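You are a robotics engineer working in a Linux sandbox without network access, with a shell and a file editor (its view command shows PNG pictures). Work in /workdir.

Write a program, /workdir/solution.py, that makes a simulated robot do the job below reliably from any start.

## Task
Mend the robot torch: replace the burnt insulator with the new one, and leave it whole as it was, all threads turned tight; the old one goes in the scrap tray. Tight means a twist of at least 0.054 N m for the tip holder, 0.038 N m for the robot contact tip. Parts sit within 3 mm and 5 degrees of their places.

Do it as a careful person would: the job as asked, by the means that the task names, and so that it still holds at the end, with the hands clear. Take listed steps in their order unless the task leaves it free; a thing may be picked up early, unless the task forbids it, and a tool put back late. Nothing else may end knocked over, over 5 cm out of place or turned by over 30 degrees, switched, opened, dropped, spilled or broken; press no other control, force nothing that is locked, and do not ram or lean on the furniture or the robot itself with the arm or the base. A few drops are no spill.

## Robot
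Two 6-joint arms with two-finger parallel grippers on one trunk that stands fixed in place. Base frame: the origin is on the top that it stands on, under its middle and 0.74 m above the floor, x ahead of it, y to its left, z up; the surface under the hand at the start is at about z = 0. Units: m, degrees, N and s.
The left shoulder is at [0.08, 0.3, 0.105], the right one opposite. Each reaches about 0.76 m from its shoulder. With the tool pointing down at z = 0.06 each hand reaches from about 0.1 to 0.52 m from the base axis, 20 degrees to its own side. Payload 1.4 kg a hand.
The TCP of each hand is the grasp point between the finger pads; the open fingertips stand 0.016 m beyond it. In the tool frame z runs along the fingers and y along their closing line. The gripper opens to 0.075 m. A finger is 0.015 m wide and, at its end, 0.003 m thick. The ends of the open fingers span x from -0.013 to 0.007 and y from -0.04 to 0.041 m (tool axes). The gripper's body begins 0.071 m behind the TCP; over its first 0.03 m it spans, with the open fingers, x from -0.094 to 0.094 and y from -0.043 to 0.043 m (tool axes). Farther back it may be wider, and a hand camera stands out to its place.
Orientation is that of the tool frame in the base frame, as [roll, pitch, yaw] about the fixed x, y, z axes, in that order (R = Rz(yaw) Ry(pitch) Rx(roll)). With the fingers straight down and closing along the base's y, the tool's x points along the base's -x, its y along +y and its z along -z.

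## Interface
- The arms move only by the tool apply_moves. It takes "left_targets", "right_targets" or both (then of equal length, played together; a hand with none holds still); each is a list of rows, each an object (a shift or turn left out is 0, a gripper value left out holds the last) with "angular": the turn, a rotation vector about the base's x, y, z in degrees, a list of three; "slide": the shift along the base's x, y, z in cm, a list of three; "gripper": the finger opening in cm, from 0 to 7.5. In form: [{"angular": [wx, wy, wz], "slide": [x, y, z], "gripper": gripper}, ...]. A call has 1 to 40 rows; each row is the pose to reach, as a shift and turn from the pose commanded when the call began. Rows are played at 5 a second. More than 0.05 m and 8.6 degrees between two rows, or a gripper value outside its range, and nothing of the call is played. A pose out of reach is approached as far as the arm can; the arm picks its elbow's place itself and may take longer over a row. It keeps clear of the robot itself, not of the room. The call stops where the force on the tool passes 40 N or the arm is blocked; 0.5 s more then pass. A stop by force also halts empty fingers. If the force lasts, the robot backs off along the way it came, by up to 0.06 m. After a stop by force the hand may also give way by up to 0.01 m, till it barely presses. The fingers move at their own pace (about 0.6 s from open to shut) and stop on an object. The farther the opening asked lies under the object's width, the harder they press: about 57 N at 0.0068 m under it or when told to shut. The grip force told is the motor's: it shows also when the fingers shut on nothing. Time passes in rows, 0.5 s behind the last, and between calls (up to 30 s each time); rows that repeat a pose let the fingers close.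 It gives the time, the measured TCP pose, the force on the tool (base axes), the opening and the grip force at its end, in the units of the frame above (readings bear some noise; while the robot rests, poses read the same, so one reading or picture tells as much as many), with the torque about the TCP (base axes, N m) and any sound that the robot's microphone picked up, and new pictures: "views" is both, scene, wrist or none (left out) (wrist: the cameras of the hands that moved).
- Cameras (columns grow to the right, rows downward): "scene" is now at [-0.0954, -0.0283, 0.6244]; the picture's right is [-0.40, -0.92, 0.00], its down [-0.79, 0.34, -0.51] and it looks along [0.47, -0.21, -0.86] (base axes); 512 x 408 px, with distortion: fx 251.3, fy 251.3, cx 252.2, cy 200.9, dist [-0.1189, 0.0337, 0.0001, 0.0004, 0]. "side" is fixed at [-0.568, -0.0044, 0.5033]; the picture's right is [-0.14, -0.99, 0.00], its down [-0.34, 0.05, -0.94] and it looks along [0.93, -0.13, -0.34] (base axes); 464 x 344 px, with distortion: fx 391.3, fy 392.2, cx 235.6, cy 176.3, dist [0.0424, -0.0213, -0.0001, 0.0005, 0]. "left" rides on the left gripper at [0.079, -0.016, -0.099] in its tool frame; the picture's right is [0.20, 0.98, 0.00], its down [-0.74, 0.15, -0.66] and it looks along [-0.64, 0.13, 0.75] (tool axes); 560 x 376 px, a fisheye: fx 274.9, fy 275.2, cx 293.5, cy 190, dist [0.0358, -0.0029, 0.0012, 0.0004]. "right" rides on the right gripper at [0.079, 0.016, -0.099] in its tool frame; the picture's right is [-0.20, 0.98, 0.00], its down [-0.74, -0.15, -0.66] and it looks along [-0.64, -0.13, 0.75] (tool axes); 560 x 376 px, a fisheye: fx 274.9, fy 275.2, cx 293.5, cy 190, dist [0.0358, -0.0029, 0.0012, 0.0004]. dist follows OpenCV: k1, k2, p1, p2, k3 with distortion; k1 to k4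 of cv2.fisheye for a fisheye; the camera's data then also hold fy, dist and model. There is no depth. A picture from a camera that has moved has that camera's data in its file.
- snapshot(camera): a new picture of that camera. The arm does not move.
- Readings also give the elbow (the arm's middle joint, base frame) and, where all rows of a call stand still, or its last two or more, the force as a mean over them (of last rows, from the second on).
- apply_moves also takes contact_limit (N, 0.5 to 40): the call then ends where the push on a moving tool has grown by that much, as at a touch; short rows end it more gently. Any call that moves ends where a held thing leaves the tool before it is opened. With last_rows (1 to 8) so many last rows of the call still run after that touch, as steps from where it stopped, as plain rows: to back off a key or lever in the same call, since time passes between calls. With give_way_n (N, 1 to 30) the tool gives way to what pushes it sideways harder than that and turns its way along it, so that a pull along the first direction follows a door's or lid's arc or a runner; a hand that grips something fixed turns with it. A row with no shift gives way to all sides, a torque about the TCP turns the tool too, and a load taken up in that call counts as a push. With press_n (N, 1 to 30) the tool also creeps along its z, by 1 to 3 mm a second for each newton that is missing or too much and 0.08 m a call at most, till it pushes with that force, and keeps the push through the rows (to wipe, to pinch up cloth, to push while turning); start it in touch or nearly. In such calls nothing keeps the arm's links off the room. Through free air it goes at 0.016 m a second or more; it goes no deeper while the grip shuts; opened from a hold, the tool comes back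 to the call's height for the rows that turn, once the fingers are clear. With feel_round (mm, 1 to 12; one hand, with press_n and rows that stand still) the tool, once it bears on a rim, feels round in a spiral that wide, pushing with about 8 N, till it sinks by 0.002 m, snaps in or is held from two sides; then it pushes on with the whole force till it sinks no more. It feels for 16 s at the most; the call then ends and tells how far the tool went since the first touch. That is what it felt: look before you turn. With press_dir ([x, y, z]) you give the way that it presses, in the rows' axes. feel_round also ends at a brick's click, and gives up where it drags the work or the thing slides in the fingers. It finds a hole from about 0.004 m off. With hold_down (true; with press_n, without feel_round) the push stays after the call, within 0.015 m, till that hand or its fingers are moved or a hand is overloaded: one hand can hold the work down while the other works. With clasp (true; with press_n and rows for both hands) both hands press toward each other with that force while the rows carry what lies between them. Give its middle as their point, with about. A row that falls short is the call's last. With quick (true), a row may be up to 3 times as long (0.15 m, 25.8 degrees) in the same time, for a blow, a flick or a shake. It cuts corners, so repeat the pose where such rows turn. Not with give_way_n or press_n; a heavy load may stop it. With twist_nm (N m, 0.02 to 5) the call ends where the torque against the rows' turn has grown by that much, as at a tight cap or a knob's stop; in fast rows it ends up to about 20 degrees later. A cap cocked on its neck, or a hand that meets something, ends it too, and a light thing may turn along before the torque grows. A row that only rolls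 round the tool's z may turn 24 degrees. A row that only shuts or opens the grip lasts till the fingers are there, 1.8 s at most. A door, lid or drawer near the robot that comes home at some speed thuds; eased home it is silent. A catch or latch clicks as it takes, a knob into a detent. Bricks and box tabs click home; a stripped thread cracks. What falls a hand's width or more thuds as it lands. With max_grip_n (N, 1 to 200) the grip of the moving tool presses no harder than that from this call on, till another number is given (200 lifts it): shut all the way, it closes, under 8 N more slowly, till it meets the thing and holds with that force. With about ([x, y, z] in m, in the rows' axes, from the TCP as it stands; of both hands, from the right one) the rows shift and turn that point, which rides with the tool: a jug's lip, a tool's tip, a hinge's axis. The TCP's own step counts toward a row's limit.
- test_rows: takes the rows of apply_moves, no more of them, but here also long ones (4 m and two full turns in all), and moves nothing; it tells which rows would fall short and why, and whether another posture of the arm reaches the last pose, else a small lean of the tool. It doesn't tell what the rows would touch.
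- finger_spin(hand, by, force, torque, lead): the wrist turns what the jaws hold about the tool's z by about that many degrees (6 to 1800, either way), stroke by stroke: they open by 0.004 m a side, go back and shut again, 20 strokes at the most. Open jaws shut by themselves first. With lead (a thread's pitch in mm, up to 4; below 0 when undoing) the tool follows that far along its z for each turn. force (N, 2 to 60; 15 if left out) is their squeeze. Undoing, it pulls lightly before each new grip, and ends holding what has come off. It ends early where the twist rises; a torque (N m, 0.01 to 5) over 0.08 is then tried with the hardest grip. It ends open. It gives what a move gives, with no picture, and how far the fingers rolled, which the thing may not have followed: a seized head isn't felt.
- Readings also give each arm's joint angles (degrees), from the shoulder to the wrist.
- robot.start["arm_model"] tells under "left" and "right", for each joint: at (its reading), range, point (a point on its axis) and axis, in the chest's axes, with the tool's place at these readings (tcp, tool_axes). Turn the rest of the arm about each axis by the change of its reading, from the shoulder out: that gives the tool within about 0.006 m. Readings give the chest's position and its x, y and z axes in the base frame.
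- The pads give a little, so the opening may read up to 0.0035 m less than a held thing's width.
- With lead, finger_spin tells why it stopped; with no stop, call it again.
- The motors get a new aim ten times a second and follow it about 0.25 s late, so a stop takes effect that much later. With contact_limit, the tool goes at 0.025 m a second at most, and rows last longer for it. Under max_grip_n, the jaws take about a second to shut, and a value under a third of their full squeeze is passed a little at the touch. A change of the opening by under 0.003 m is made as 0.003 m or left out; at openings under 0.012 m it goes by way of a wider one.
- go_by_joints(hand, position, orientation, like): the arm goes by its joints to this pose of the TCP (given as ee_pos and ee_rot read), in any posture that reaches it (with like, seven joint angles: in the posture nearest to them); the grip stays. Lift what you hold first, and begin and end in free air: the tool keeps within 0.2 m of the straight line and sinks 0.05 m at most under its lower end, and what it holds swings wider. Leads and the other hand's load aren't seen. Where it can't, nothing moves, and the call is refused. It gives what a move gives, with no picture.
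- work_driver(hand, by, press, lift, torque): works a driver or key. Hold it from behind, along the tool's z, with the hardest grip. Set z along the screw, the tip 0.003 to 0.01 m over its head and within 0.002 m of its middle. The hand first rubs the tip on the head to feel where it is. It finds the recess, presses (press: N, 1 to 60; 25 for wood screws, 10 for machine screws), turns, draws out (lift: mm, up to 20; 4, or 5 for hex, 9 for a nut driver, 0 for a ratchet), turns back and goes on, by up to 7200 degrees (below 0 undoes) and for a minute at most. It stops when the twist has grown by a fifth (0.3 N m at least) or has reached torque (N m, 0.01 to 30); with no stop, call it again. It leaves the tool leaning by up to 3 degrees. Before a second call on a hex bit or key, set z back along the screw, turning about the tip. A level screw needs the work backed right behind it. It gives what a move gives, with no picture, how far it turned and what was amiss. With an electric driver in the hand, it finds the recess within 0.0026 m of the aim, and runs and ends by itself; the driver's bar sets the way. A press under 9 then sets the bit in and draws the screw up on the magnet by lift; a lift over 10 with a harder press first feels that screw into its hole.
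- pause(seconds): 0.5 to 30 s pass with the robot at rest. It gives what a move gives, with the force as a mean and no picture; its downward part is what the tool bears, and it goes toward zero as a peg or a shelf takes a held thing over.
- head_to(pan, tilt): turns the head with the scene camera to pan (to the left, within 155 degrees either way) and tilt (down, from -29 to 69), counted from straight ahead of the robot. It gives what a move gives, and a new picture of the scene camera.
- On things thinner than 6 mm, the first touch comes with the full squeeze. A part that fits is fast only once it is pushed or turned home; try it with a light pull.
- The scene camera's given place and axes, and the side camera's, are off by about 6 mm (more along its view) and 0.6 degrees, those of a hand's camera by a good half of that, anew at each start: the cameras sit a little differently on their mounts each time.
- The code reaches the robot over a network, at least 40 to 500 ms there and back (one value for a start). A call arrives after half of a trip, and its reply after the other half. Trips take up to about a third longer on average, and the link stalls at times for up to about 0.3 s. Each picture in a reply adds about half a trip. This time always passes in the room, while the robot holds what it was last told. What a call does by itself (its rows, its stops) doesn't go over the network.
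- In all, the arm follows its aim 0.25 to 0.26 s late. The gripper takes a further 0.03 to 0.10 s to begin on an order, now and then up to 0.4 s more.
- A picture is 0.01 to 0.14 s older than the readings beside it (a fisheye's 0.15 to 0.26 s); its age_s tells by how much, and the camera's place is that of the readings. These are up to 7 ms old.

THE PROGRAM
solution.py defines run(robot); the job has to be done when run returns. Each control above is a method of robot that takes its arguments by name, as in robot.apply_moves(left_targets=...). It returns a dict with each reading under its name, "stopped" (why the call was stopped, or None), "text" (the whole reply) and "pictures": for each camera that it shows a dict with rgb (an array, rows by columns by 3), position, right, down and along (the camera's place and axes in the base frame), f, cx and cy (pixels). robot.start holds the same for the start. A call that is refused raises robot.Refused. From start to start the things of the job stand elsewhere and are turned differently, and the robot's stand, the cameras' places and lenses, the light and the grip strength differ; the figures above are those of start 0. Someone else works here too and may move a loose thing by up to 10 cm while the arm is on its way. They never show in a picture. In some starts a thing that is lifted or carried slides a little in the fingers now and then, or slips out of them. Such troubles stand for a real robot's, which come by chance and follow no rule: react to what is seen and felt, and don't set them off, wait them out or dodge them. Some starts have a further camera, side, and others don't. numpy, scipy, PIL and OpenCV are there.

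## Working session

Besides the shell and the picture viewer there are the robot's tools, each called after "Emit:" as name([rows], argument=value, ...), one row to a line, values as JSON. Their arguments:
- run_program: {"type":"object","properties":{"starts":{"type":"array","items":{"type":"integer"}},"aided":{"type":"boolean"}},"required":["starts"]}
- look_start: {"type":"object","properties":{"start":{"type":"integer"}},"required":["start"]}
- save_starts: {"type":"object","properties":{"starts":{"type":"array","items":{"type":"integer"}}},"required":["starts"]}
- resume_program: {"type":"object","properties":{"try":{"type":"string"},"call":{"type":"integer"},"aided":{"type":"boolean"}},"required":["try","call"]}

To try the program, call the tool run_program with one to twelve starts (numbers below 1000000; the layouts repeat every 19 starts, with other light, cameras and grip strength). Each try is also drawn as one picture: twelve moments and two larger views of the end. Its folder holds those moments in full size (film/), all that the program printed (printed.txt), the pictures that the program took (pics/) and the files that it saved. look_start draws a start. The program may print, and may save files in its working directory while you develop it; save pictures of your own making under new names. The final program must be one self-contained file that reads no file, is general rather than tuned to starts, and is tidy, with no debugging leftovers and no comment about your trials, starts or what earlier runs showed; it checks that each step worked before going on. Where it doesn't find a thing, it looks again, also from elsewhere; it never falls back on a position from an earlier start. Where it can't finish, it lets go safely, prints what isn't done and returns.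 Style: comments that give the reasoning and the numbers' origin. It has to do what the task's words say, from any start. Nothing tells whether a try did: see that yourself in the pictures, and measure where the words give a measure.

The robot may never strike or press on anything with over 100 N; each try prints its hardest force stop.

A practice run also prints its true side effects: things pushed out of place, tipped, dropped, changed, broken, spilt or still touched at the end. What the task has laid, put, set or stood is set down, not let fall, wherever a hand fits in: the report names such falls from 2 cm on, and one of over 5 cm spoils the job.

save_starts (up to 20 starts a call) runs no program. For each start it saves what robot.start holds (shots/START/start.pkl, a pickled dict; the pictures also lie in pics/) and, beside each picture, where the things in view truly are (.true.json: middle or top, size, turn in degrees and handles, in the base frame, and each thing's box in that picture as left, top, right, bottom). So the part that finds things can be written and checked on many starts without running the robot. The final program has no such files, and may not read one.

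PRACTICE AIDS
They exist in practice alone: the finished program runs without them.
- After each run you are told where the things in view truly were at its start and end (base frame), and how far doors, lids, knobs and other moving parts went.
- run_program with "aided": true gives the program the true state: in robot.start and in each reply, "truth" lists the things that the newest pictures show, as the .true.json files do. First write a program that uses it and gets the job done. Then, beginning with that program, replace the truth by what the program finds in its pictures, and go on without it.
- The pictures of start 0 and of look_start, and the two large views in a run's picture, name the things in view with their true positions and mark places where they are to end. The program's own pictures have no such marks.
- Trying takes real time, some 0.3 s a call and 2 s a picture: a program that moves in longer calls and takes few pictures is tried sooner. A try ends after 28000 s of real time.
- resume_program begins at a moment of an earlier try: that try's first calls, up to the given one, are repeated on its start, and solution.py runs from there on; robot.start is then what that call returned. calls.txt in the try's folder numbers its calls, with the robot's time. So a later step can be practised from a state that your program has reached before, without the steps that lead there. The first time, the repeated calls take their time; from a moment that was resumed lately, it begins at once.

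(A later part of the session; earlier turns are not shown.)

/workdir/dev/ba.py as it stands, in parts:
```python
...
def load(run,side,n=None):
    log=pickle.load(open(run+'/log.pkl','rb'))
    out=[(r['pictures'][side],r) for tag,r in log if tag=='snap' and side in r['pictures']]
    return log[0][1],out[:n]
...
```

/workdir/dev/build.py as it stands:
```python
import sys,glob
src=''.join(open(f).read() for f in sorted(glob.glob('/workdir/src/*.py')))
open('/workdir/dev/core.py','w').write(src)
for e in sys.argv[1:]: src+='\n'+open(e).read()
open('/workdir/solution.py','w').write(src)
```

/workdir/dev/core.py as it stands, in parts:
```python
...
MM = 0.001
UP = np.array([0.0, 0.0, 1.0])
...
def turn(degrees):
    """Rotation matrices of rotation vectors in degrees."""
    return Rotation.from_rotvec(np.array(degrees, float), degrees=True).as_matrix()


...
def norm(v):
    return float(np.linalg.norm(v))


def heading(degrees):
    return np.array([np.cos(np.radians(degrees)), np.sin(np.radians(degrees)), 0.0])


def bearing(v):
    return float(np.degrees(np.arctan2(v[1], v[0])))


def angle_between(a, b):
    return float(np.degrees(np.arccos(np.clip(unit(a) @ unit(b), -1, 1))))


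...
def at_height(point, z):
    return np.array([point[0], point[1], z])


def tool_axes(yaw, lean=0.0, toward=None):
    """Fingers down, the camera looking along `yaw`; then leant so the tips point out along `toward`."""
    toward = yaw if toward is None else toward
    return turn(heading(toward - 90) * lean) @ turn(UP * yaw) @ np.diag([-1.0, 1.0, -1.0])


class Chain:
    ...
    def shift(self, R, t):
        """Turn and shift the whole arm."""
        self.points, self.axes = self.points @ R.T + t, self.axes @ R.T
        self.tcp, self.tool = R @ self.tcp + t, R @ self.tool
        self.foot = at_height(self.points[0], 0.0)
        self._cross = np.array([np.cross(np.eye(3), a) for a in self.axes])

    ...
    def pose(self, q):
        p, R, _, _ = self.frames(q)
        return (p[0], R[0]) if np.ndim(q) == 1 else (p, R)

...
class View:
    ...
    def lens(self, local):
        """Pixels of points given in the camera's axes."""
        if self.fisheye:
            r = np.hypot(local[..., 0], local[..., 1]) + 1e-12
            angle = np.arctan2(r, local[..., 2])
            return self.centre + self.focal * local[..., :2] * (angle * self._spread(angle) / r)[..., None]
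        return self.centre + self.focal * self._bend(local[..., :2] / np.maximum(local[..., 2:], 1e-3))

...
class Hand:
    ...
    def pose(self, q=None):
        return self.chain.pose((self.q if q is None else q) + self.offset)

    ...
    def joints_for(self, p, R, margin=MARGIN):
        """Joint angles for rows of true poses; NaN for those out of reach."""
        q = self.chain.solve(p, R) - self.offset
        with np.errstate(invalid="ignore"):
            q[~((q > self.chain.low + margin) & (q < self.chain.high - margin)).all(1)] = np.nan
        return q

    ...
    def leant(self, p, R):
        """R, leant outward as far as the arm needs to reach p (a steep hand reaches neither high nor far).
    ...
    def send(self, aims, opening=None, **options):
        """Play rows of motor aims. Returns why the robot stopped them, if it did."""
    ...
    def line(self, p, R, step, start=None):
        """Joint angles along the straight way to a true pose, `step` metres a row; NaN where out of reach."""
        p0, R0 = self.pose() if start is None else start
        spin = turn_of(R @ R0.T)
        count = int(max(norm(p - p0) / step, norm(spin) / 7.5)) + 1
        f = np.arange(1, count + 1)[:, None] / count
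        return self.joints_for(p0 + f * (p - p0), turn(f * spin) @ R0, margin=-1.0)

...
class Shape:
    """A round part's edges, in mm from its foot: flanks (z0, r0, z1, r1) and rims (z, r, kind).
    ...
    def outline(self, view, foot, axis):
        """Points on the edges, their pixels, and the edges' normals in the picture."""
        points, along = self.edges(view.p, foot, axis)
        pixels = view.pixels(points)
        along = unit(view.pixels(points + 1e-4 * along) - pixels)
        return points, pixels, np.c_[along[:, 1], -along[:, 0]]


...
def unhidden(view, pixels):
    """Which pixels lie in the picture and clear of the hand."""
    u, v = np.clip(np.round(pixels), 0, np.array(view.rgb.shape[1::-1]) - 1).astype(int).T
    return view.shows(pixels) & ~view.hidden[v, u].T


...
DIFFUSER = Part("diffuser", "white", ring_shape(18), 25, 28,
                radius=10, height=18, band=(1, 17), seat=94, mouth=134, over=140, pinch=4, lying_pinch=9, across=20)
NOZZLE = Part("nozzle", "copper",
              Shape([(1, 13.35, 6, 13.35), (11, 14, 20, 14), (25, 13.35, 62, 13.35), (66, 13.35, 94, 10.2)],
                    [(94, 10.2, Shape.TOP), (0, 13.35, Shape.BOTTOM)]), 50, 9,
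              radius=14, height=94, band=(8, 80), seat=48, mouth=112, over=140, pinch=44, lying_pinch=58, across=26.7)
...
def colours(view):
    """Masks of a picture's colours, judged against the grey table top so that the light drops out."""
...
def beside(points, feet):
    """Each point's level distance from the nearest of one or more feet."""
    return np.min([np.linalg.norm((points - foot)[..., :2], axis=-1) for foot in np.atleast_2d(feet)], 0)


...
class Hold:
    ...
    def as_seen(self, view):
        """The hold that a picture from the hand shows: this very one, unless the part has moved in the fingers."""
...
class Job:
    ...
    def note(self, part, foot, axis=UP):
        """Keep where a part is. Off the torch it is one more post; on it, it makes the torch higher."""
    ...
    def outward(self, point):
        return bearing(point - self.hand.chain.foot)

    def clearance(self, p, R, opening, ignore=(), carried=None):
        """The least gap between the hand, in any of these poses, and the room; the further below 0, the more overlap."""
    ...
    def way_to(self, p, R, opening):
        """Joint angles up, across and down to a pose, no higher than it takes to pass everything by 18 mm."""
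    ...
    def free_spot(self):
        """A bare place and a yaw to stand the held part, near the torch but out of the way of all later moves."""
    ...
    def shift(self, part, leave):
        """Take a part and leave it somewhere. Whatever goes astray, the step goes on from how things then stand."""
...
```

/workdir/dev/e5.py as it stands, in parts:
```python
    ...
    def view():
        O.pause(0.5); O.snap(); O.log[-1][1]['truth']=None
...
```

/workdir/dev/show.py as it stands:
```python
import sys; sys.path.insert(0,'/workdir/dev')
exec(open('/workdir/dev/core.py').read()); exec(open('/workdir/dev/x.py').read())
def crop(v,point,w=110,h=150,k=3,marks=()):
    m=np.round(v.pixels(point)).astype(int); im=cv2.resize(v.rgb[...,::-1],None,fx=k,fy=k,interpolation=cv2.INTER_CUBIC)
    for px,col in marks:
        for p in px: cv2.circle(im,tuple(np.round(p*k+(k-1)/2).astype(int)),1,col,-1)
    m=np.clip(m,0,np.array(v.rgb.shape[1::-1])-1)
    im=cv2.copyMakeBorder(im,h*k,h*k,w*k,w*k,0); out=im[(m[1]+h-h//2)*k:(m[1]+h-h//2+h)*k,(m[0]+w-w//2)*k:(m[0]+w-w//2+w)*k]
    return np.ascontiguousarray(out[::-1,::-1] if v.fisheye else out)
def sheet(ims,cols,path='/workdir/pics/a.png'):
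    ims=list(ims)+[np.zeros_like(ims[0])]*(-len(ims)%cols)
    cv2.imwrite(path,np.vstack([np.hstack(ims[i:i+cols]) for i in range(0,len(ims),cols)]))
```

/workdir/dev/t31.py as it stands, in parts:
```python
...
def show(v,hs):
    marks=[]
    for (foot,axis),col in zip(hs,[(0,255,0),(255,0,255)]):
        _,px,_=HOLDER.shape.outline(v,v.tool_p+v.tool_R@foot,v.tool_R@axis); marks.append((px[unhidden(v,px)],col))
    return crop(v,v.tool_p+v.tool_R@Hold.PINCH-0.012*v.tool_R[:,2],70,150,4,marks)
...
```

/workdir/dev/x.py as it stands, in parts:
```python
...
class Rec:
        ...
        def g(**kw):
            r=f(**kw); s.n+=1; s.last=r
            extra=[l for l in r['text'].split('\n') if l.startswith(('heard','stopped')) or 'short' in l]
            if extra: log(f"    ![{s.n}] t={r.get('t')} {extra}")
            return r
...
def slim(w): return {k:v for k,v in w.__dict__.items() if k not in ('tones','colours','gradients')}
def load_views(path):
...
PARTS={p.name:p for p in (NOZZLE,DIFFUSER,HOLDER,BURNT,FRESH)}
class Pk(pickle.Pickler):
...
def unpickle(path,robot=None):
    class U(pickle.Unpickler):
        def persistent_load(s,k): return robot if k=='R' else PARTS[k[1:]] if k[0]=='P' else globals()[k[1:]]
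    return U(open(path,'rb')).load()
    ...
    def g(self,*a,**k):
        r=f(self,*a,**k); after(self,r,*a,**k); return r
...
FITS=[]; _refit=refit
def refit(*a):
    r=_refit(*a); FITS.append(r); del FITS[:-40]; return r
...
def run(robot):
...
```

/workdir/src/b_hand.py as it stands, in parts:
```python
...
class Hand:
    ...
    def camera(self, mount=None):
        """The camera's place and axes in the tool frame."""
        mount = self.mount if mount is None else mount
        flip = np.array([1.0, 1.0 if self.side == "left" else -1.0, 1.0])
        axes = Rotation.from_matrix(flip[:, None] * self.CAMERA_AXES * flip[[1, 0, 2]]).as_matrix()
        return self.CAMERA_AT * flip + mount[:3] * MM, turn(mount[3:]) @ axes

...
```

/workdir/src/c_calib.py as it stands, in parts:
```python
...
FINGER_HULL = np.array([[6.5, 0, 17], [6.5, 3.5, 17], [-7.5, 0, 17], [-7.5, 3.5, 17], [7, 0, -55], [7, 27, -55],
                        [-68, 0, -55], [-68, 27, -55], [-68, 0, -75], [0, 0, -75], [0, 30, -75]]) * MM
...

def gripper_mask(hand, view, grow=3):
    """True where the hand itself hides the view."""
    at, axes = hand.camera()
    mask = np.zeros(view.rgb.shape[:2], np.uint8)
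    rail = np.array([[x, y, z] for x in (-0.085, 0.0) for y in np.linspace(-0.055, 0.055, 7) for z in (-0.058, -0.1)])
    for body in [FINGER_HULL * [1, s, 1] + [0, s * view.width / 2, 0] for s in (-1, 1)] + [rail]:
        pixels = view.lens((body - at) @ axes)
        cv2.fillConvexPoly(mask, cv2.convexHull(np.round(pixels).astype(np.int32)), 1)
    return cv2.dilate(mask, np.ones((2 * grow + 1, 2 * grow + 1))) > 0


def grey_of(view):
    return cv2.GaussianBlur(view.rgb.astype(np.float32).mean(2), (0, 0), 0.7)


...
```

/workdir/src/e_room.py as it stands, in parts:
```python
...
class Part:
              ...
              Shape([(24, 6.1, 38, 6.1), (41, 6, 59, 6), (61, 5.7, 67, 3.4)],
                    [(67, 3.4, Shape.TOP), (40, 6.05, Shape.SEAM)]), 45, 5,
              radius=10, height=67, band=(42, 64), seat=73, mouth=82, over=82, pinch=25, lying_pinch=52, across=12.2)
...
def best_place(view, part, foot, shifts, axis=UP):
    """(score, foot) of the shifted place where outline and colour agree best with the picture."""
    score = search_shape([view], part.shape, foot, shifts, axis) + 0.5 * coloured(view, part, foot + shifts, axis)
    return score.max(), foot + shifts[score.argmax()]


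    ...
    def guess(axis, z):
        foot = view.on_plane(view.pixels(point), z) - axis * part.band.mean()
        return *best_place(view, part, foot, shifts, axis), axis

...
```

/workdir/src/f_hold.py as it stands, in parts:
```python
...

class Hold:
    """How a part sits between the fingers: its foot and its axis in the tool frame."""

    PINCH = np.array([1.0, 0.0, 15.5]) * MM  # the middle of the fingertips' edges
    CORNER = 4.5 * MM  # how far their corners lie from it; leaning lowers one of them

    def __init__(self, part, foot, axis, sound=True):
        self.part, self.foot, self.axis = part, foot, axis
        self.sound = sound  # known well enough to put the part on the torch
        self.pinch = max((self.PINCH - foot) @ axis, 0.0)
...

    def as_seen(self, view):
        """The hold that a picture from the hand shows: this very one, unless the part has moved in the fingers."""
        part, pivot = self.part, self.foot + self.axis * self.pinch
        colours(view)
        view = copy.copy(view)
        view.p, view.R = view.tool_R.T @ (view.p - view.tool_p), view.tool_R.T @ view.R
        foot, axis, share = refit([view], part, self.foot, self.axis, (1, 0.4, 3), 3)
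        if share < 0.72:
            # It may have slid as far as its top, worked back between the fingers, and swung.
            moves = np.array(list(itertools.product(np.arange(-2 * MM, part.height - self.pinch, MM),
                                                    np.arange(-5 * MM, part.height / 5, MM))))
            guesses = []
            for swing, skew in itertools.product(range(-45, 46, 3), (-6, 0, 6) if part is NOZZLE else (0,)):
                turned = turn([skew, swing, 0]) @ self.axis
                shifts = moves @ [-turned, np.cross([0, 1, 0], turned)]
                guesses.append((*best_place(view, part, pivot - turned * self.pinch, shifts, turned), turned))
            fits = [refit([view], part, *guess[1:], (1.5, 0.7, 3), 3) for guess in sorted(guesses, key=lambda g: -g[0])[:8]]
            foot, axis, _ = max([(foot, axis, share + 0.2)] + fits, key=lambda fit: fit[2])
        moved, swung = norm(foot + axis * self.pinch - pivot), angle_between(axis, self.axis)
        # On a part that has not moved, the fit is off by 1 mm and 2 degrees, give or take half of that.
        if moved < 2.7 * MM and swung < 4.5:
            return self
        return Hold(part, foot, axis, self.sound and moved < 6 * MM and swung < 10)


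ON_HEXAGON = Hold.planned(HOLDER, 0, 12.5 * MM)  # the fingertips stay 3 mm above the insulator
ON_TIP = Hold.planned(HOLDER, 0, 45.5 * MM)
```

```bash
cd /workdir; python3 - <<'E'
s=open('src/c_calib.py').read()
old=s[s.index("def gripper_mask"):s.index("def grey_of")]
new='''def gripper_mask(view, at, axes, grow, hull=FINGER_HULL):
    """True where the hand itself hides the view of a camera with this place and these axes in the tool frame."""
    mask = np.zeros(view.rgb.shape[:2], np.uint8)
    rail = np.array([[x, y, z] for x in (-0.085, 0.0) for y in np.linspace(-0.055, 0.055, 7) for z in (-0.058, -0.1)])
    for body in [hull * [1, s, 1] + [0, s * view.width / 2, 0] for s in (-1, 1)] + [rail]:
        pixels = view.lens((body - at) @ axes)
        cv2.fillConvexPoly(mask, cv2.convexHull(np.round(pixels).astype(np.int32)), 1)
    return cv2.dilate(mask, np.ones((2 * grow + 1, 2 * grow + 1))) > 0


'''
s=s.replace(old,new)
open('src/c_calib.py','w').write(s)
E
grep -n "gripper_mask" src/*.py; sed -n 60,190p src/c_calib.py
```

```text
src/b_hand.py:158:        view.hidden = gripper_mask(self, view, 1)
src/c_calib.py:29:def gripper_mask(view, at, axes, grow, hull=FINGER_HULL):
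src/c_calib.py:75:        free = view.shows(grid, 4) & ~gripper_mask(hand, view, 6)
    pixels, normals = finger_outline(hand, view, mount)
    offsets = np.arange(-reach - 2, reach + 2.01, 0.25)
    profile = sample(grey_of(view), pixels[:, None] + offsets[:, None] * normals[:, None])
    shift, rise = peak(4 * gaussian_filter1d(profile, 2, axis=1, order=1)[:, 8:-8], offsets[8:-8])
    return pixels + shift[:, None] * normals, normals, (rise > 2) & (np.abs(shift) < reach - 0.2)


def match_features(hand, views):
    """Points of the room seen in three or more views: (view, point, pixel) of each sighting, and the points."""
    sift = cv2.SIFT_create(1200, contrastThreshold=0.015, enable_precise_upscale=True)
    found = []
    for view in views:
        grey = view.rgb.astype(np.float32).mean(2)
        grey = np.clip(grey * 230 / np.percentile(grey, 98), 0, 255).astype(np.uint8)
        grid = np.dstack(np.meshgrid(np.arange(grey.shape[1]), np.arange(grey.shape[0])))
        free = view.shows(grid, 4) & ~gripper_mask(hand, view, 6)
        keys, descriptors = sift.detectAndCompute(grey, free.astype(np.uint8))
        pixels = np.array([k.pt for k in keys]).reshape(-1, 2)
        found.append((pixels, view.local_rays(pixels), descriptors))
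    parent = {}

    def root(key):
        while parent.setdefault(key, key) != key:
            key = parent[key]
        return key

    for i, j in itertools.combinations(range(len(views)), 2):
        if min(len(found[i][0]), len(found[j][0])) < 15:
            continue
        pairs = np.array([(m.queryIdx, m.trainIdx) for m, second in
                          cv2.BFMatcher().knnMatch(found[i][2], found[j][2], k=2)
                          if m.distance < 0.75 * second.distance]).reshape(-1, 2).astype(int)
        a, b = found[i][1][pairs[:, 0]], found[j][1][pairs[:, 1]]
        # First by the poses as read (good to some degrees), then by the pair's own epipolar geometry.
        across = unit(np.cross(views[j].p - views[i].p, a @ views[i].R.T))
        near = np.abs((across * (b @ views[j].R.T)).sum(1)) < 0.15
        pairs, a, b = pairs[near], a[near], b[near]
        if len(pairs) < 15:
            continue
        E, agree = cv2.findEssentialMat(a[:, :2] / a[:, 2:], b[:, :2] / b[:, 2:], np.eye(3), cv2.USAC_MAGSAC,
                                        0.999, 0.003)
        if E is not None and agree.sum() >= 12:
            for m, n in pairs[agree[:, 0] > 0]:
                parent[root((i, m))] = root((j, n))
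    tracks = {}
    for key in list(parent):
        tracks.setdefault(root(key), []).append(key)
    sightings, points = [], []
    for track in tracks.values():
        if len(track) < 3 or len({i for i, _ in track}) < len(track):
            continue
        eyes = np.array([views[i].p for i, _ in track])
        rays = np.array([views[i].R @ found[i][1][k] for i, k in track])
        across = np.eye(3) - rays[:, :, None] * rays[:, None, :]
        point = eyes[0] + rays[0]  # far away, where the rays are all but parallel
        if np.linalg.eigvalsh(across.sum(0))[0] > 2e-3:
            point = np.linalg.solve(across.sum(0), np.einsum("nij,nj->i", across, eyes))
        if ((point - eyes) * rays).sum(1).min() > 0.04:
            sightings += [(i, len(points), *found[i][0][k]) for i, k in track]
            points.append(point)
    sightings = np.array(sightings).reshape(-1, 4)
    return sightings[:, 0].astype(int), sightings[:, 1].astype(int), sightings[:, 2:], np.array(points)


def calibrate(hand, views):
    """Find the joints' offsets and the camera's mount by a bundle adjustment over the views.

    The room's features tie the camera to the joints, the fingers' outlines tie it to the tool.
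    Each view's joints may differ a little from the model (play and sag). Returns the points
    of the room.
    """
    hand.mount = guess_mount(hand, [v for v in views if v.width > 0.04][:4])
    for view in views:
        hand.place(view)
    seen_in, which, seen_at, points = match_features(hand, views)
    if len(points) < 25:
        raise Trouble("the hand's camera found too little to calibrate the arm on")
    n = len(views)
    joints = np.array([v.q for v in views])
    spread = np.r_[[0.01, 0.6, 0.6, 2.0, 2.0, 3.0], [3.5] * 3, [0.3] * 3, [0.06, 0.03, 0.03, 0.05, 0.07, 0.05] * n]
    x = np.r_[hand.offset, hand.mount, np.zeros(6 * n)]
    noise = 0.4  # px

    def misses(x, points):
        p, R = hand.chain.pose(joints + x[:6] + x[12:].reshape(n, 6))
        at, axes = hand.camera(x[6:12])
        local = np.einsum("nji,nj->ni", (R @ axes)[seen_in], points[which] - (p + R @ at)[seen_in])
        return views[0].lens(local) - seen_at

    for round_ in range(16):
        tolerance = max(0.7, 12 * 0.6 ** round_)
        miss = misses(x, points)
        weight = (1 / np.sqrt(1 + (miss ** 2).sum(1) / tolerance ** 2) / noise)[:, None, None]
        shared = np.stack([misses(x + 1e-4 * e, points) - miss for e in np.eye(len(x))[:12]], -1) / 1e-4 * weight
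        Jx = np.zeros((len(miss), 2, len(x)))
        Jx[:, :, :12] = shared
        for k in range(6):
            Jx[np.arange(len(miss)), :, 12 + 6 * seen_in + k] = shared[:, :, k]
        Jp = np.stack([misses(x, points + 1e-6 * e) - miss for e in np.eye(3)], -1) / 1e-6 * weight
        miss = miss * weight[:, 0]
        flat = Jx.reshape(-1, len(x))
        H, g = flat.T @ flat + np.diag(spread ** -2.0), flat.T @ miss.ravel() + x / spread ** 2
        # The outline's errors are mostly the model's, the same in every view, so the views share one weight.
        fingers = [v for v in views if v.width > 0.04]
        for view in fingers:
            edge, normals, sound = finger_edges(hand, view, x[6:12], 4 if round_ < 3 else 2)
            off, J = slopes(lambda m: ((finger_outline(hand, view, m)[0] - edge) * normals).sum(1), x[6:12], 1e-3)
            w = sound / (1 + (off / (2.0 if round_ < 3 else 0.5)) ** 2) / (0.3 ** 2 * len(fingers))
            H[6:12, 6:12] += J.T @ (J * w[:, None])
            g[6:12] += J.T @ (off * w)
        # The points are eliminated (Schur complement), each lightly held where it is.
        V = np.tile(np.eye(3), (len(points), 1, 1)) * 100.0
        W, gp = np.zeros((len(points), 3, len(x))), np.zeros((len(points), 3))
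        np.add.at(V, which, Jp.transpose(0, 2, 1) @ Jp)
        np.add.at(W, which, Jp.transpose(0, 2, 1) @ Jx)
        np.add.at(gp, which, np.einsum("nki,nk->ni", Jp, miss))
        Vi = np.linalg.inv(V)
        VW = Vi @ W
        S = H - W.reshape(-1, len(x)).T @ VW.reshape(-1, len(x))
        step = -np.linalg.solve(S, g - np.einsum("nia,ni->a", VW, gp))
        x += step
        points = points - np.einsum("nij,nj->ni", Vi, gp) - VW @ step
    hand.offset, hand.mount = x[:6], x[6:12]
    for view, own in zip(views, x[12:].reshape(n, 6)):
        view.q = view.q + own
        hand.place(view)
    error = np.linalg.norm(misses(x, points), axis=1)
    return points[np.bincount(which, error < 1.0, len(points)) >= 3]
```

```bash
cd /workdir; python3 - <<'E'
def rep(f,a,b):
    s=open(f).read(); assert s.count(a)==1,(f,a,s.count(a)); open(f,'w').write(s.replace(a,b))
rep('src/b_hand.py',"gripper_mask(self, view, 1)","gripper_mask(view, at, axes, 1)")
rep('src/c_calib.py',"gripper_mask(hand, view, 6)","gripper_mask(view, *hand.camera(), 6)")
rep('src/f_hold.py',"""        colours(view)
        view = copy.copy(view)
        view.p, view.R = view.tool_R.T @ (view.p - view.tool_p), view.tool_R.T @ view.R
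""","""        view = in_tool_frame(view)
""")
rep('src/f_hold.py',"""class Hold:
""",'''def in_tool_frame(view):
    """A hand's picture posed in the tool frame. What lies between the fingers is hidden by their fronts alone."""
    at, axes = view.tool_R.T @ (view.p - view.tool_p), view.tool_R.T @ view.R
    view = copy.copy(view)
    view.__dict__.pop("colours", None)
    view.hidden = gripper_mask(view, at, axes, 1, FINGER_HULL[FINGER_HULL[:, 0] >= 0])
    colours(view)
    view.p, view.R = at, axes
    return view


class Hold:
''')
E
python3 dev/build.py dev/x.py
cat > dev/t32.py <<'E'
exec(open('/workdir/dev/show.py').read())
import glob
# gather held views
out=[]
for f in sorted(glob.glob('runs/023_*/all.views')+glob.glob('runs/019_*/all.views')):
    try: vs=load_views(f)
    except Exception as e: print(f,e); continue
    for v in vs:
        if getattr(v,'held',None) and v.width>0.006:
            d=slim(v); d['run']=f.split('/')[1]; d['hidden']=np.packbits(d['hidden']); d.pop('carried',None); out.append(d)
pickle.dump(out,open('dev/held.views','wb')); print(len(out))
import collections; print(collections.Counter((d['run'][:3],d['held'][0]) for d in out)); print(out[0]['held'])
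E
python3 dev/t32.py; cat dev/t30.py | head -30
```

```text
309
Counter({('023', 'tip holder'): 52, ('023', 'nozzle'): 50, ('019', 'tip holder'): 48, ('023', 'diffuser'): 40, ('023', 'burnt insulator'): 32, ('023', 'new insulator'): 23, ('019', 'nozzle'): 18, ('019', 'burnt insulator'): 18, ('019', 'diffuser'): 17, ('019', 'new insulator'): 11})
('nozzle', np.float64(9.87445049552228), array([ 0.01, -0.  ,  0.06]))
exec(open('/workdir/dev/show.py').read())
import glob
rows={}
for run in sorted(glob.glob('/workdir/runs/019_*')+glob.glob('/workdir/runs/018_*')):
    try: V=load_views(run+'/all.views')
    except Exception: continue
    for v in V:
        if not v.held or v.width<0.005: continue
        part=PARTS[v.held[0]]; hold=Hold(part,v.held[2],tool_axes(0,v.held[1]).T@UP)
        r=hold.as_seen(v); f=FITS[0]
        if r is not hold: print(run[-12:],v.n,part.name,'w%.1f'%(v.width*1000),(r.foot+r.axis*hold.pinch-hold.foot-hold.axis*hold.pinch)*1000,np.degrees(np.cross(hold.axis,r.axis))[:2],'%.2f %.2f'%(f[2],max(g[2] for g in FITS)),r.sound)
        else: rows.setdefault(part.name,[]).append([norm(f[0]+f[1]*hold.pinch-hold.foot-hold.axis*hold.pinch)*1000,angle_between(f[1],hold.axis),f[2],max(g[2] for g in FITS)-f[2]])
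for k,r in rows.items():
    r=np.array(r); print(k,len(r),'mean',r.mean(0),'max',r.max(0),'min share',r[:,2].min().round(2))
```

```bash
cd /workdir; cat > dev/t33.py <<'E'
exec(open('/workdir/dev/show.py').read())
V=load_views('dev/held.views')
rows={}; t0=time.time()
for v in V:
    part=PARTS[v.held[0]]; hold=Hold(part,v.held[2],v.held[3] if len(v.held)>3 else tool_axes(0,v.held[1]).T@UP)
    r=hold.as_seen(v); f=FITS[0]
    if r is not hold: print(v.run,v.n,part.name,'w%.1f'%(v.width*1000),(r.foot+r.axis*hold.pinch-hold.foot-hold.axis*hold.pinch)*1000,np.degrees(np.cross(hold.axis,r.axis))[:2],'%.2f %.2f'%(f[2],max(g[2] for g in FITS)),r.sound)
    else: rows.setdefault((part.name,v.run[:3]),[]).append([*((f[0]+f[1]*hold.pinch-hold.foot-hold.axis*hold.pinch)*1000),*np.degrees(np.cross(hold.axis,f[1]))[:2],f[2],max(g[2] for g in FITS)-f[2]])
for k,r in sorted(rows.items()):
    r=np.array(r); print(k,len(r),'mean',r.mean(0),'sd',r.std(0),'min share',r[:,5].min().round(2),'max gain',r[:,6].max().round(2))
print(time.time()-t0)
E
python3 dev/t33.py
```

```text
019_start1029 35 nozzle w26.0 [ 0.24 -0.13 -0.16] [ 0.11 -5.13] 0.87 0.87 True
019_start10450 210 diffuser w18.7 [-0.42 -0.1   2.99] [ 0.28 -2.25] 0.79 0.79 True
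019_start123457 168 tip holder w11.5 [-9.36  1.36 22.23] [-1.32 -8.16] 0.07 0.75 False
019_start123457 184 tip holder w11.5 [ 2.3  -0.17 17.25] [ 1.23 12.39] 0.07 0.65 False
019_start123457 200 tip holder w11.5 [-0.38  0.08 16.2 ] [0.67 6.45] 0.10 0.60 False
019_start123457 216 tip holder w11.5 [-11.44   0.61  18.63] [-0.86 -8.75] 0.09 0.67 False
019_start123457 232 tip holder w11.5 [-14.41   0.55  11.89] [ -0.43 -13.42] 0.03 0.67 False
019_start23456 34 nozzle w26.5 [ 5.72 -1.88 19.89] [ 5.69 -8.04] 0.35 0.88 False
019_start3307 35 nozzle w26.1 [-0.3  -0.13  2.67] [ 0.08 -4.93] 0.84 0.84 True
019_start3307 162 tip holder w11.5 [-4.39  0.46 15.01] [-0.84 -4.02] 0.33 0.70 False
019_start3307 178 tip holder w11.7 [-6.7   0.31 14.62] [-0.45 -2.31] 0.24 0.62 False
019_start3307 194 tip holder w11.7 [-6.71  0.14 14.55] [-0.08 -2.54] 0.29 0.64 False
019_start3307 210 tip holder w11.7 [-6.8   0.24 14.54] [-0.22 -2.64] 0.17 0.57 False
019_start3307 226 tip holder w11.7 [-0.48  0.48 15.48] [-1.44  6.56] 0.24 0.65 False
019_start3307 242 tip holder w11.7 [-7.89  0.58 12.08] [-1.12 -7.76] 0.23 0.85 False
019_start3307 244 tip holder w11.5 [-3.54 -0.14 14.35] [ 0.41 -2.57] 0.04 0.83 False
019_start7013 97 tip holder w10.9 [-3.12 -0.42 25.24] [ 0.81 20.69] 0.08 0.73 False
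019_start7013 99 tip holder w10.9 [ 8.43  0.12 18.41] [-0.23 37.91] 0.04 0.69 False
019_start7013 101 tip holder w10.9 [ 0.7   0.53 25.79] [-1.7  31.14] 0.00 0.78 False
023_start12 182 tip holder w11.6 [-0.4  -0.29  5.09] [2.71 8.35] 0.58 0.79 True
023_start12 286 nozzle w25.8 [ 7.97 -0.44 18.36] [ 1.36 -0.45] 0.48 0.90 False
023_start13 132 burnt insulator w19.0 [ 0.13 -0.23  3.1 ] [0.4  3.16] 0.72 0.72 True
023_start17 34 nozzle w26.5 [ 4.47 -0.05 15.77] [-0.72  1.57] 0.42 0.94 False
023_start17 263 nozzle w26.4 [ 4.75 -0.18 20.85] [0.04 0.42] 0.41 0.90 False
023_start17 284 nozzle w26.1 [ 4.68  0.02 17.55] [-1.17  0.84] 0.44 0.90 False
023_start17 286 nozzle w26.1 [ 1.94  0.3  -2.06] [ 0.01 -1.66] 0.95 0.95 True
023_start3307 34 nozzle w25.9 [-0.79 -0.07 -0.3 ] [ 0.17 -4.68] 0.89 0.89 True
023_start3307 116 tip holder w11.3 [-3.6   0.54  3.55] [-1.86  0.88] 0.37 0.67 True
023_start3307 180 tip holder w11.2 [0.92 0.14 4.05] [-1.52 16.4 ] 0.46 0.71 False
023_start7013 172 tip holder w11.4 [0.21 0.07 3.47] [ 0.33 11.54] 0.43 0.70 False
('burnt insulator', '019') 18 mean [-0.41 -0.03  1.01 -0.14 -2.13  0.7   0.04] sd [0.08 0.08 0.53 0.44 0.38 0.08 0.05] min share 0.55 max gain 0.17
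('burnt insulator', '023') 31 mean [ 0.01 -0.04  1.37 -0.19 -1.33  0.75  0.03] sd [0.5  0.17 0.76 0.54 1.19 0.1  0.04] min share 0.51 max gain 0.14
('diffuser', '019') 16 mean [-0.57 -0.05  0.46  0.03 -2.01  0.83  0.  ] sd [0.32 0.1  0.3  0.31 0.25 0.06 0.01] min share 0.69 max gain 0.02
('diffuser', '023') 40 mean [-0.57 -0.05  0.34  0.06 -2.02  0.83  0.  ] sd [0.39 0.1  0.5  0.35 0.34 0.05 0.  ] min share 0.73 max gain 0.0
('new insulator', '019') 11 mean [-0.48  0.01  0.29 -0.25 -0.73  0.75  0.04] sd [0.22 0.1  0.35 0.26 1.64 0.1  0.1 ] min share 0.49 max gain 0.33
('new insulator', '023') 23 mean [-0.59  0.03  0.21 -0.07 -1.21  0.79  0.02] sd [0.24 0.07 0.43 0.53 1.92 0.08 0.04] min share 0.53 max gain 0.11
('nozzle', '019') 15 mean [ 0.24  0.01 -0.56 -0.1  -0.95  0.9   0.  ] sd [0.32 0.04 0.24 0.13 0.58 0.04 0.  ] min share 0.81 max gain 0.0
('nozzle', '023') 44 mean [ 0.29  0.02 -0.59 -0.08 -0.4   0.91  0.  ] sd [0.34 0.07 0.49 0.16 0.44 0.03 0.  ] min share 0.8 max gain 0.0
('tip holder', '019') 33 mean [ 0.53  0.1   0.19 -0.14  1.11  0.77  0.02] sd [0.56 0.22 0.57 0.49 1.05 0.05 0.05] min share 0.6 max gain 0.16
('tip holder', '023') 48 mean [-0.28 -0.    0.66 -0.26 -0.45  0.74  0.03] sd [0.41 0.11 0.57 0.37 0.61 0.09 0.05] min share 0.48 max gain 0.19
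53.70953726768494
```

```bash
cd /workdir; cat > dev/t34.py <<'E'
exec(open('/workdir/dev/show.py').read())
V=load_views('dev/held.views')
want=[('023_start12',182),('023_start3307',116),('023_start3307',180),('023_start7013',172),('019_start7013',97),('019_start123457',184),('019_start3307',162)]
ims=[]
for v in V:
    if (v.run,v.n) in want:
        part=PARTS[v.held[0]]; hold=Hold(part,v.held[2],v.held[3] if len(v.held)>3 else tool_axes(0,v.held[1]).T@UP)
        r=hold.as_seen(v); w=in_tool_frame(v); marks=[]
        for (foot,axis),col in zip([(hold.foot,hold.axis),FITS[0][:2],(r.foot,r.axis)],[(0,255,0),(255,255,0),(255,0,255)]):
            _,px,_=part.shape.outline(w,foot,axis); marks.append((px[unhidden(w,px)],col))
        ims.append(crop(w,Hold.PINCH-[0,0,0.012],60,150,4,marks)); print(v.run,v.n)
sheet(ims,7)
E
python3 dev/t34.py
```

```text
019_start123457 184
019_start3307 162
019_start7013 97
023_start12 182
023_start3307 116
023_start3307 180
023_start7013 172
```

View /workdir/pics/a.png

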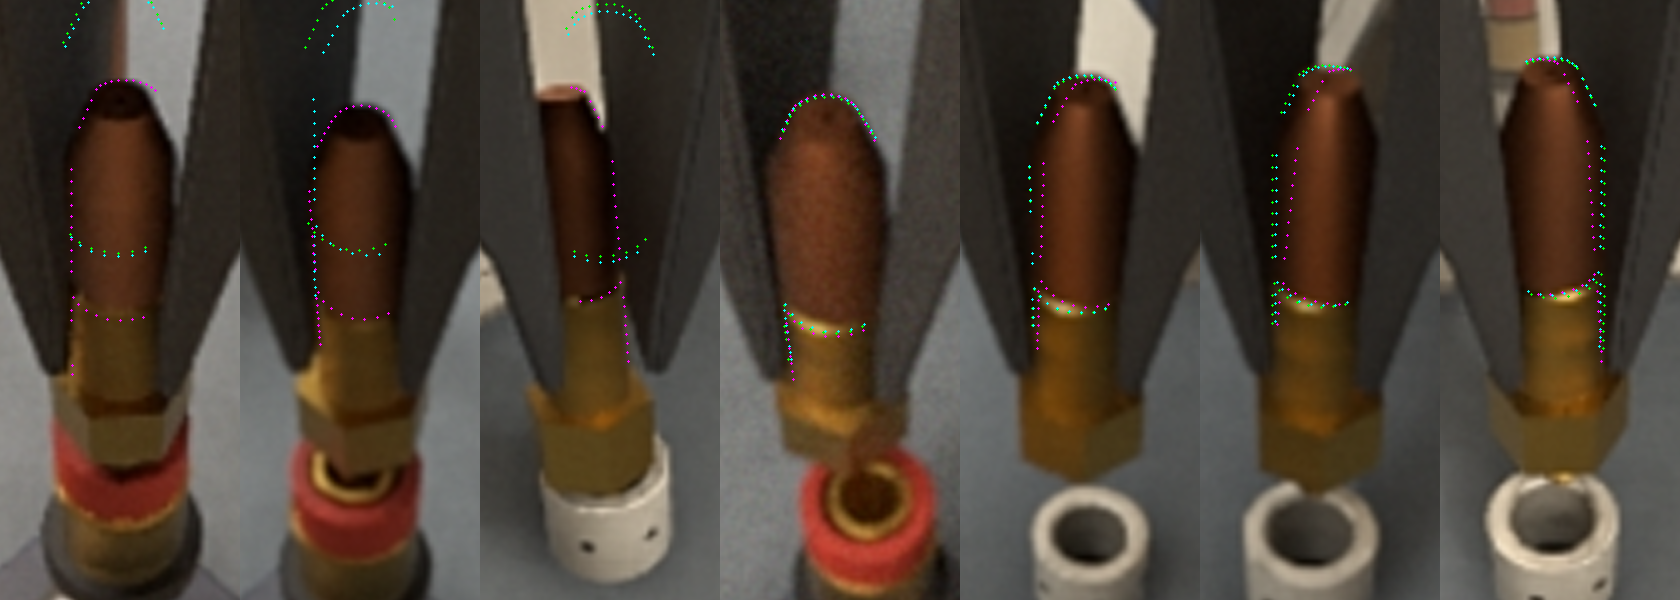

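```bash
cd /workdir; cat > dev/t35.py <<'E'
exec(open('/workdir/dev/show.py').read())
L=pickle.load(open('runs/023_start13/send.pkl','rb'))
n,st=unpickle('runs/023_start13/6.ck'); hand=st['hand']
for e in L:
    if 218<=e['n']<=275 and (e['opening']==0 or 'twist_nm' in e['o']):
        p,R=hand.pose(e['q']); print(e['n'],'grip' if e['opening']==0 else 'turn',round(e['w']*1000,1),'yaw %.0f'%(bearing(R[:,1])-90),(p+R@Hold.PINCH)*1000,e['stop'] and e['stop'][:20])
V=load_views('runs/023_start12/all.views'); ims=[]
for v in V:
    if v.n in (286,297,299,301,312,291): ims.append(v.rgb[::-1,::-1,::-1])
sheet(ims,3)
E
python3 dev/t35.py
```

```text
224 grip 17.2 yaw -193 [ 238.02 -115.95   88.77] None
227 grip 17.5 yaw -223 [ 238.02 -115.7    88.97] None
230 grip 17.2 yaw -193 [ 237.7  -115.55   89.84] None
233 grip 17.5 yaw -223 [ 238.29 -115.81   89.59] None
236 grip 17.2 yaw -193 [ 238.43 -115.66   89.46] None
239 grip 17.5 yaw -223 [ 238.45 -116.18   88.36] None
242 grip 17.2 yaw -193 [ 237.77 -115.21   89.68] None
245 grip 17.5 yaw -223 [ 238.08 -115.89   89.25] None
248 grip 17.2 yaw -193 [ 238.04 -115.06   90.29] None
251 grip 17.5 yaw -223 [ 237.71 -115.5    89.8 ] None
254 grip 17.2 yaw -193 [ 238.89 -115.5    90.  ] None
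257 grip 17.6 yaw -223 [ 238.92 -116.64   88.91] None
260 grip 17.0 yaw -193 [ 238.63 -115.95   88.61] None
261 turn 15.7 yaw -13 [ 238.12 -115.67   87.79] None
264 grip 15.6 yaw -193 [ 237.15 -115.24   89.37] None
265 turn 15.6 yaw -12 [ 239.01 -115.91   88.37] None
268 grip 15.7 yaw -192 [ 237.55 -115.51   88.5 ] None
269 turn 15.7 yaw -11 [ 238.74 -115.81   87.68] None
272 grip 15.8 yaw -191 [ 237.76 -115.61   87.69] None
273 turn 15.8 yaw -10 [ 238.06 -115.48   86.85] None
```

View /workdir/pics/a.png

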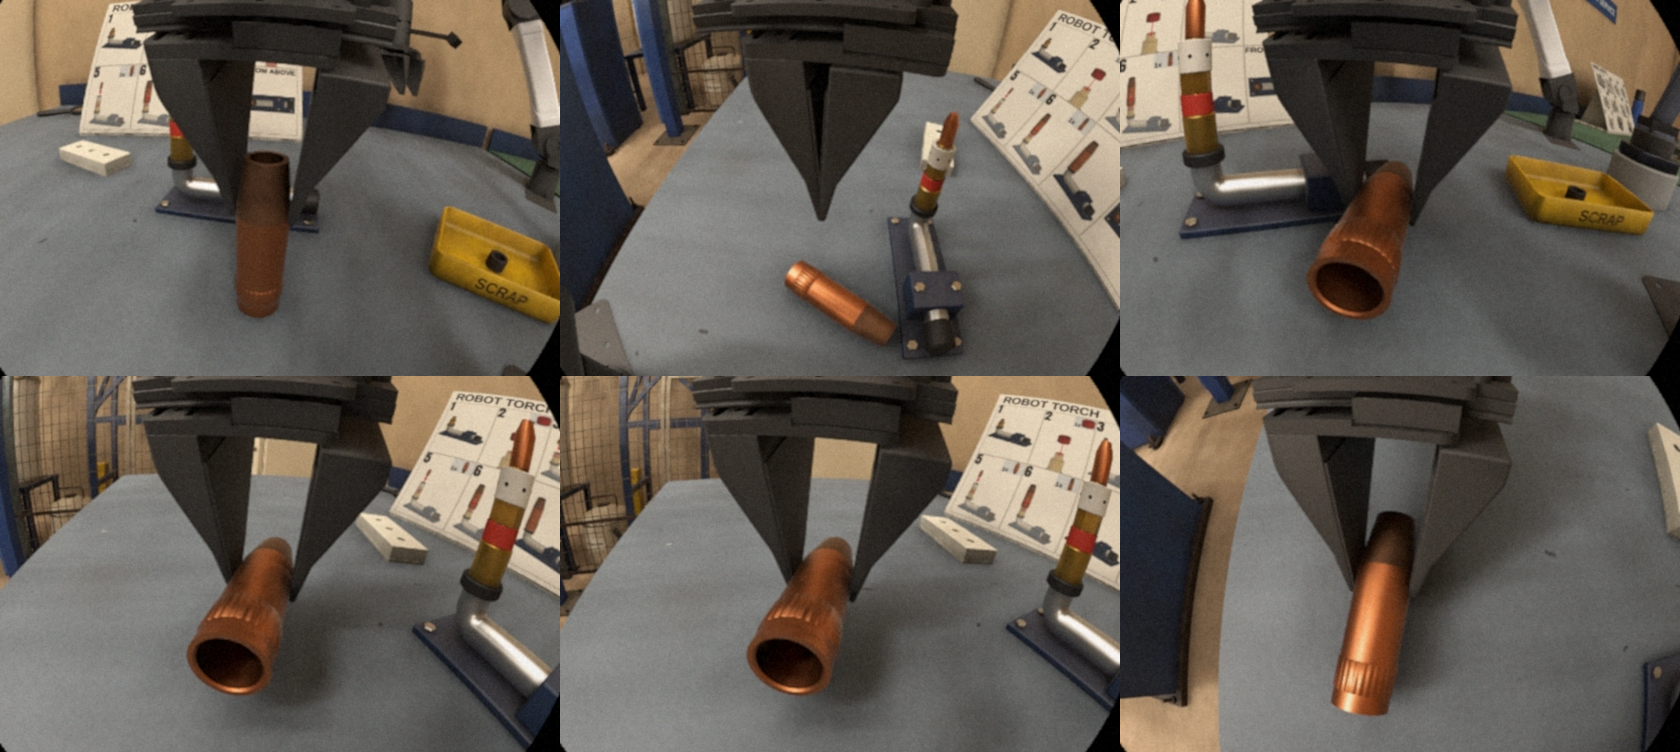

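```bash
cd /workdir; cat > dev/t36.py <<'E'
exec(open('/workdir/dev/show.py').read())
L=pickle.load(open('runs/023_start12/send.pkl','rb'))
n,st=unpickle('runs/023_start12/9.ck'); j=Job(None); j.__dict__.update(st); hand=j.hand
v=load_views('runs/023_start12/all.views')[-1]
hand.q=L[-1]['q']; hand.width=L[-1]['w']; j.hold=Hold(NOZZLE,v.held[2],v.held[3],False); j.note(NOZZLE,None); j.note(DIFFUSER,at_height(j.torch,.094))
print(j.hold.lean,j.hold.tilt,hand.pose()[0],hand.q)
t=time.time(); spot,yaw=j.free_spot(); print(spot,beside(spot,hand.chain.foot),yaw-j.outward(spot),time.time()-t)
p,R=j.hold.pose(spot+0.04*UP-0.025*heading(yaw),yaw); print(hand.joints_for(p,R),hand.joints_for(*j.hold.pose(spot,yaw)),hand.chain.low,hand.chain.high)
R2=hand.leant(p,R); print(angle_between(R[:,2],R2[:,2]),hand.joints_for(p,R2))
print(j.way_to(p,R2,None) is None)
print(j.clearance(p,R2,hand.width,carried=j.hold),j.clearance(*hand.pose(),hand.width,carried=j.hold))
for z in np.arange(p[2],0.3,0.03):
    top=at_height(p,z); A=hand.leant(top,R2); print(round(z,2),hand.joints_for(top,A),np.isfinite(hand.line(p,R2,0.015,start=(top,A))).all())
E
python3 dev/t36.py
```

```text
62.24808926639153 2.8120397742395653 [0.29 0.48 0.04] [-35.64  37.1   83.31  81.35  90.57  -3.11]
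[0.29 0.38 0.  ] 0.24200000000000008 0.0 0.021657466888427734
[[-17.73 -69.71 159.85  25.03  89.96  -1.9 ]] [[-17.71 -60.72 168.61   7.28  89.98  -1.89]] [-148.  -88.    2.  -88.    2. -118.] [173. 118. 175.  88. 178. 118.]
0.00011459665254114654 [[-17.73 -69.71 159.85  25.03  89.96  -1.9 ]]
True
-0.022 0.0171911867026567
0.11 [[-17.73 -69.71 159.85  25.03  89.96  -1.9 ]] True
0.14 [[-17.74 -66.75 152.77  29.14  89.95  -1.91]] True
0.17 [[-17.76 -63.56 145.53  33.19  89.94  -1.91]] True
0.2 [[-17.77 -60.17 138.08  37.26  89.93  -1.92]] True
0.23 [[-17.78 -56.58 130.35  41.39  89.92  -1.92]] True
0.26 [[-17.79 -52.78 122.29  45.66  89.91  -1.93]] True
0.29 [[-17.81 -48.73 113.78  50.12  89.9   -1.94]] True
```

```bash
cd /workdir; cat > dev/ed.py <<'E'
def rep(f,a,b):
    f='/workdir/src/'+f; s=open(f).read(); assert s.count(a)==1,(f,a,s.count(a)); open(f,'w').write(s.replace(a,b))
def between(f,a,b,new):
    f='/workdir/src/'+f; s=open(f).read(); assert s.count(a)==1,(a,s.count(a)); i=s.index(a); k=s.index(b,i); open(f,'w').write(s[:i]+new+s[k:])
E
python3 - <<'E'
exec(open('dev/ed.py').read())
between('f_hold.py',"    def as_seen","\n\nON_HEXAGON",'''    def as_seen(self, view):
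        """The hold that a picture from the hand shows: this very one, unless the part has moved in the fingers."""
        part, pivot = self.part, self.foot + self.axis * self.pinch
        view = in_tool_frame(view)

        def oddness(foot, axis):
            """A part slides along its axis as a rule; one picture hardly tells a swing from a sideways shift."""
            aside = norm(np.cross(pivot - foot, axis))
            return 0.004 * angle_between(axis, self.axis) + 0.015 * aside / MM

        foot, axis, share = refit([view], part, self.foot, self.axis, (1, 0.4, 3), 3)
        if share < 0.72:
            moves = np.array(list(itertools.product(np.arange(-2 * MM, part.height - self.pinch, MM), np.arange(-3, 4) * MM)))
            guesses = []
            for swing, skew in itertools.product(range(-42, 43, 3), (-6, 0, 6) if part is NOZZLE else (0,)):
                turned = turn([skew, swing, 0]) @ self.axis
                shifts = moves @ [-turned, np.cross([0, 1, 0], turned)]
                score, place = best_place(view, part, pivot - turned * self.pinch, shifts, turned)
                guesses.append((score - oddness(place, turned), place, turned))
            fits = [refit([view], part, *guess[1:], (1.5, 0.4, 3), 3) for guess in sorted(guesses, key=lambda g: -g[0])[:6]]
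            foot, axis, _ = max([(foot, axis, share + 0.2)] + fits, key=lambda fit: fit[2] - oddness(*fit[:2]))
        moved, swung = norm(foot + axis * self.pinch - pivot), angle_between(axis, self.axis)
        ends = [view.pixels(f + part.band[:, None] * a) for f, a in ((foot, axis), (self.foot, self.axis))]
        # On a part that has not moved, the fit is off by up to 3 mm and 4 degrees, and its ends by 5 pixels.
        if (moved < 3.5 * MM and swung < 4.5) or np.abs(ends[0] - ends[1])[:, 1].max() < 5:
            return self
        return Hold(part, foot, axis, self.sound and moved < 6 * MM and swung < 10)
''')
rep('e_room.py',"[(67, 3.4, Shape.TOP), (40, 6.05, Shape.SEAM)]","[(67, 3.4, Shape.TOP), (40, 6.05, Shape.SEAM), (9, 9.1, Shape.BOTTOM)]")
E
python3 dev/build.py dev/x.py; python3 dev/t33.py
```

```text
019_start123457 168 tip holder w11.5 [-0.14 -0.33 20.84] [1.73 7.57] 0.28 0.71 False
019_start123457 184 tip holder w11.5 [-2.16 -0.15 12.62] [ 0.21 -0.88] 0.20 0.62 False
019_start123457 200 tip holder w11.5 [-1.98  0.   12.06] [-0.31 -1.41] 0.21 0.66 False
019_start123457 216 tip holder w11.5 [-1.78  0.06 12.01] [-0.42 -0.79] 0.29 0.65 False
019_start123457 232 tip holder w11.5 [-2.12  0.02 12.05] [-0.16 -1.26] 0.24 0.65 False
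019_start23456 34 nozzle w26.5 [ 4.21 -2.29 22.15] [ 5.49 -6.66] 0.35 0.88 False
019_start3307 35 nozzle w26.1 [-0.3  -0.13  2.67] [ 0.08 -4.93] 0.84 0.84 True
019_start3307 162 tip holder w11.5 [-2.48  0.12 16.67] [-0.11  0.12] 0.40 0.71 False
019_start3307 178 tip holder w11.7 [-1.19  0.1  15.28] [-0.3   5.22] 0.28 0.56 False
019_start3307 194 tip holder w11.7 [-0.6   0.14 14.57] [-1.04  5.12] 0.18 0.58 False
019_start3307 210 tip holder w11.7 [-0.41  0.16 14.94] [-1.09  5.93] 0.22 0.59 False
019_start3307 226 tip holder w11.7 [-0.77  0.36 15.31] [-1.3   5.95] 0.24 0.63 False
019_start3307 242 tip holder w11.7 [-4.59  0.12 13.54] [-0.33 -2.48] 0.25 0.77 False
019_start3307 244 tip holder w11.5 [-3.24  0.06 17.  ] [1.01 1.25] 0.19 0.83 False
019_start7013 97 tip holder w10.9 [10.66 -0.04 16.04] [ 0.93 37.04] 0.00 0.57 False
019_start7013 99 tip holder w10.9 [ 3.55  0.3  17.82] [ 0.12 23.85] 0.00 0.46 False
019_start7013 101 tip holder w10.9 [ 2.95  0.11 10.85] [-0.05 10.54] 0.00 0.47 False
023_start12 286 nozzle w25.8 [ 7.86 -0.41 18.47] [ 1.37 -0.31] 0.48 0.90 False
023_start17 34 nozzle w26.5 [ 4.73  0.01 15.44] [-0.68  1.29] 0.42 0.94 False
023_start17 263 nozzle w26.4 [ 4.85 -0.16 20.72] [0.04 0.36] 0.41 0.90 False
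023_start17 284 nozzle w26.1 [ 5.01  0.09 17.12] [-1.13  0.45] 0.44 0.90 False
023_start3307 34 nozzle w25.9 [-0.79 -0.07 -0.3 ] [ 0.17 -4.68] 0.89 0.89 True
('burnt insulator', '019') 18 mean [-0.41 -0.03  1.01 -0.14 -2.13  0.7   0.04] sd [0.08 0.08 0.53 0.44 0.38 0.08 0.06] min share 0.55 max gain 0.2
('burnt insulator', '023') 32 mean [ 0.01 -0.05  1.42 -0.17 -1.19  0.74  0.03] sd [0.49 0.17 0.81 0.54 1.41 0.1  0.04] min share 0.51 max gain 0.14
('diffuser', '019') 17 mean [-0.56 -0.05  0.61  0.04 -2.02  0.83  0.  ] sd [0.31 0.09 0.66 0.31 0.25 0.06 0.01] min share 0.69 max gain 0.02
('diffuser', '023') 40 mean [-0.57 -0.05  0.34  0.06 -2.02  0.83  0.  ] sd [0.39 0.1  0.5  0.35 0.34 0.05 0.  ] min share 0.73 max gain 0.0
('new insulator', '019') 11 mean [-0.48  0.01  0.29 -0.25 -0.73  0.75  0.04] sd [0.22 0.1  0.35 0.26 1.64 0.1  0.1 ] min share 0.49 max gain 0.32
('new insulator', '023') 23 mean [-0.59  0.03  0.21 -0.07 -1.21  0.79  0.02] sd [0.24 0.07 0.43 0.53 1.92 0.08 0.04] min share 0.53 max gain 0.11
('nozzle', '019') 16 mean [ 0.24 -0.   -0.53 -0.08 -1.21  0.9   0.  ] sd [0.31 0.05 0.25 0.14 1.16 0.04 0.  ] min share 0.81 max gain 0.0
('nozzle', '023') 45 mean [ 0.32  0.03 -0.62 -0.07 -0.43  0.91  0.  ] sd [0.41 0.08 0.53 0.15 0.48 0.03 0.  ] min share 0.8 max gain 0.0
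('tip holder', '019') 33 mean [-0.28  0.05 -0.03 -0.06 -0.1   0.77  0.01] sd [0.55 0.13 0.48 0.34 0.46 0.04 0.03] min share 0.67 max gain 0.1
('tip holder', '023') 52 mean [-0.3  -0.06  0.87 -0.22 -0.04  0.72  0.03] sd [0.39 0.15 0.81 0.34 0.47 0.11 0.06] min share 0.39 max gain 0.25
35.767882347106934
```

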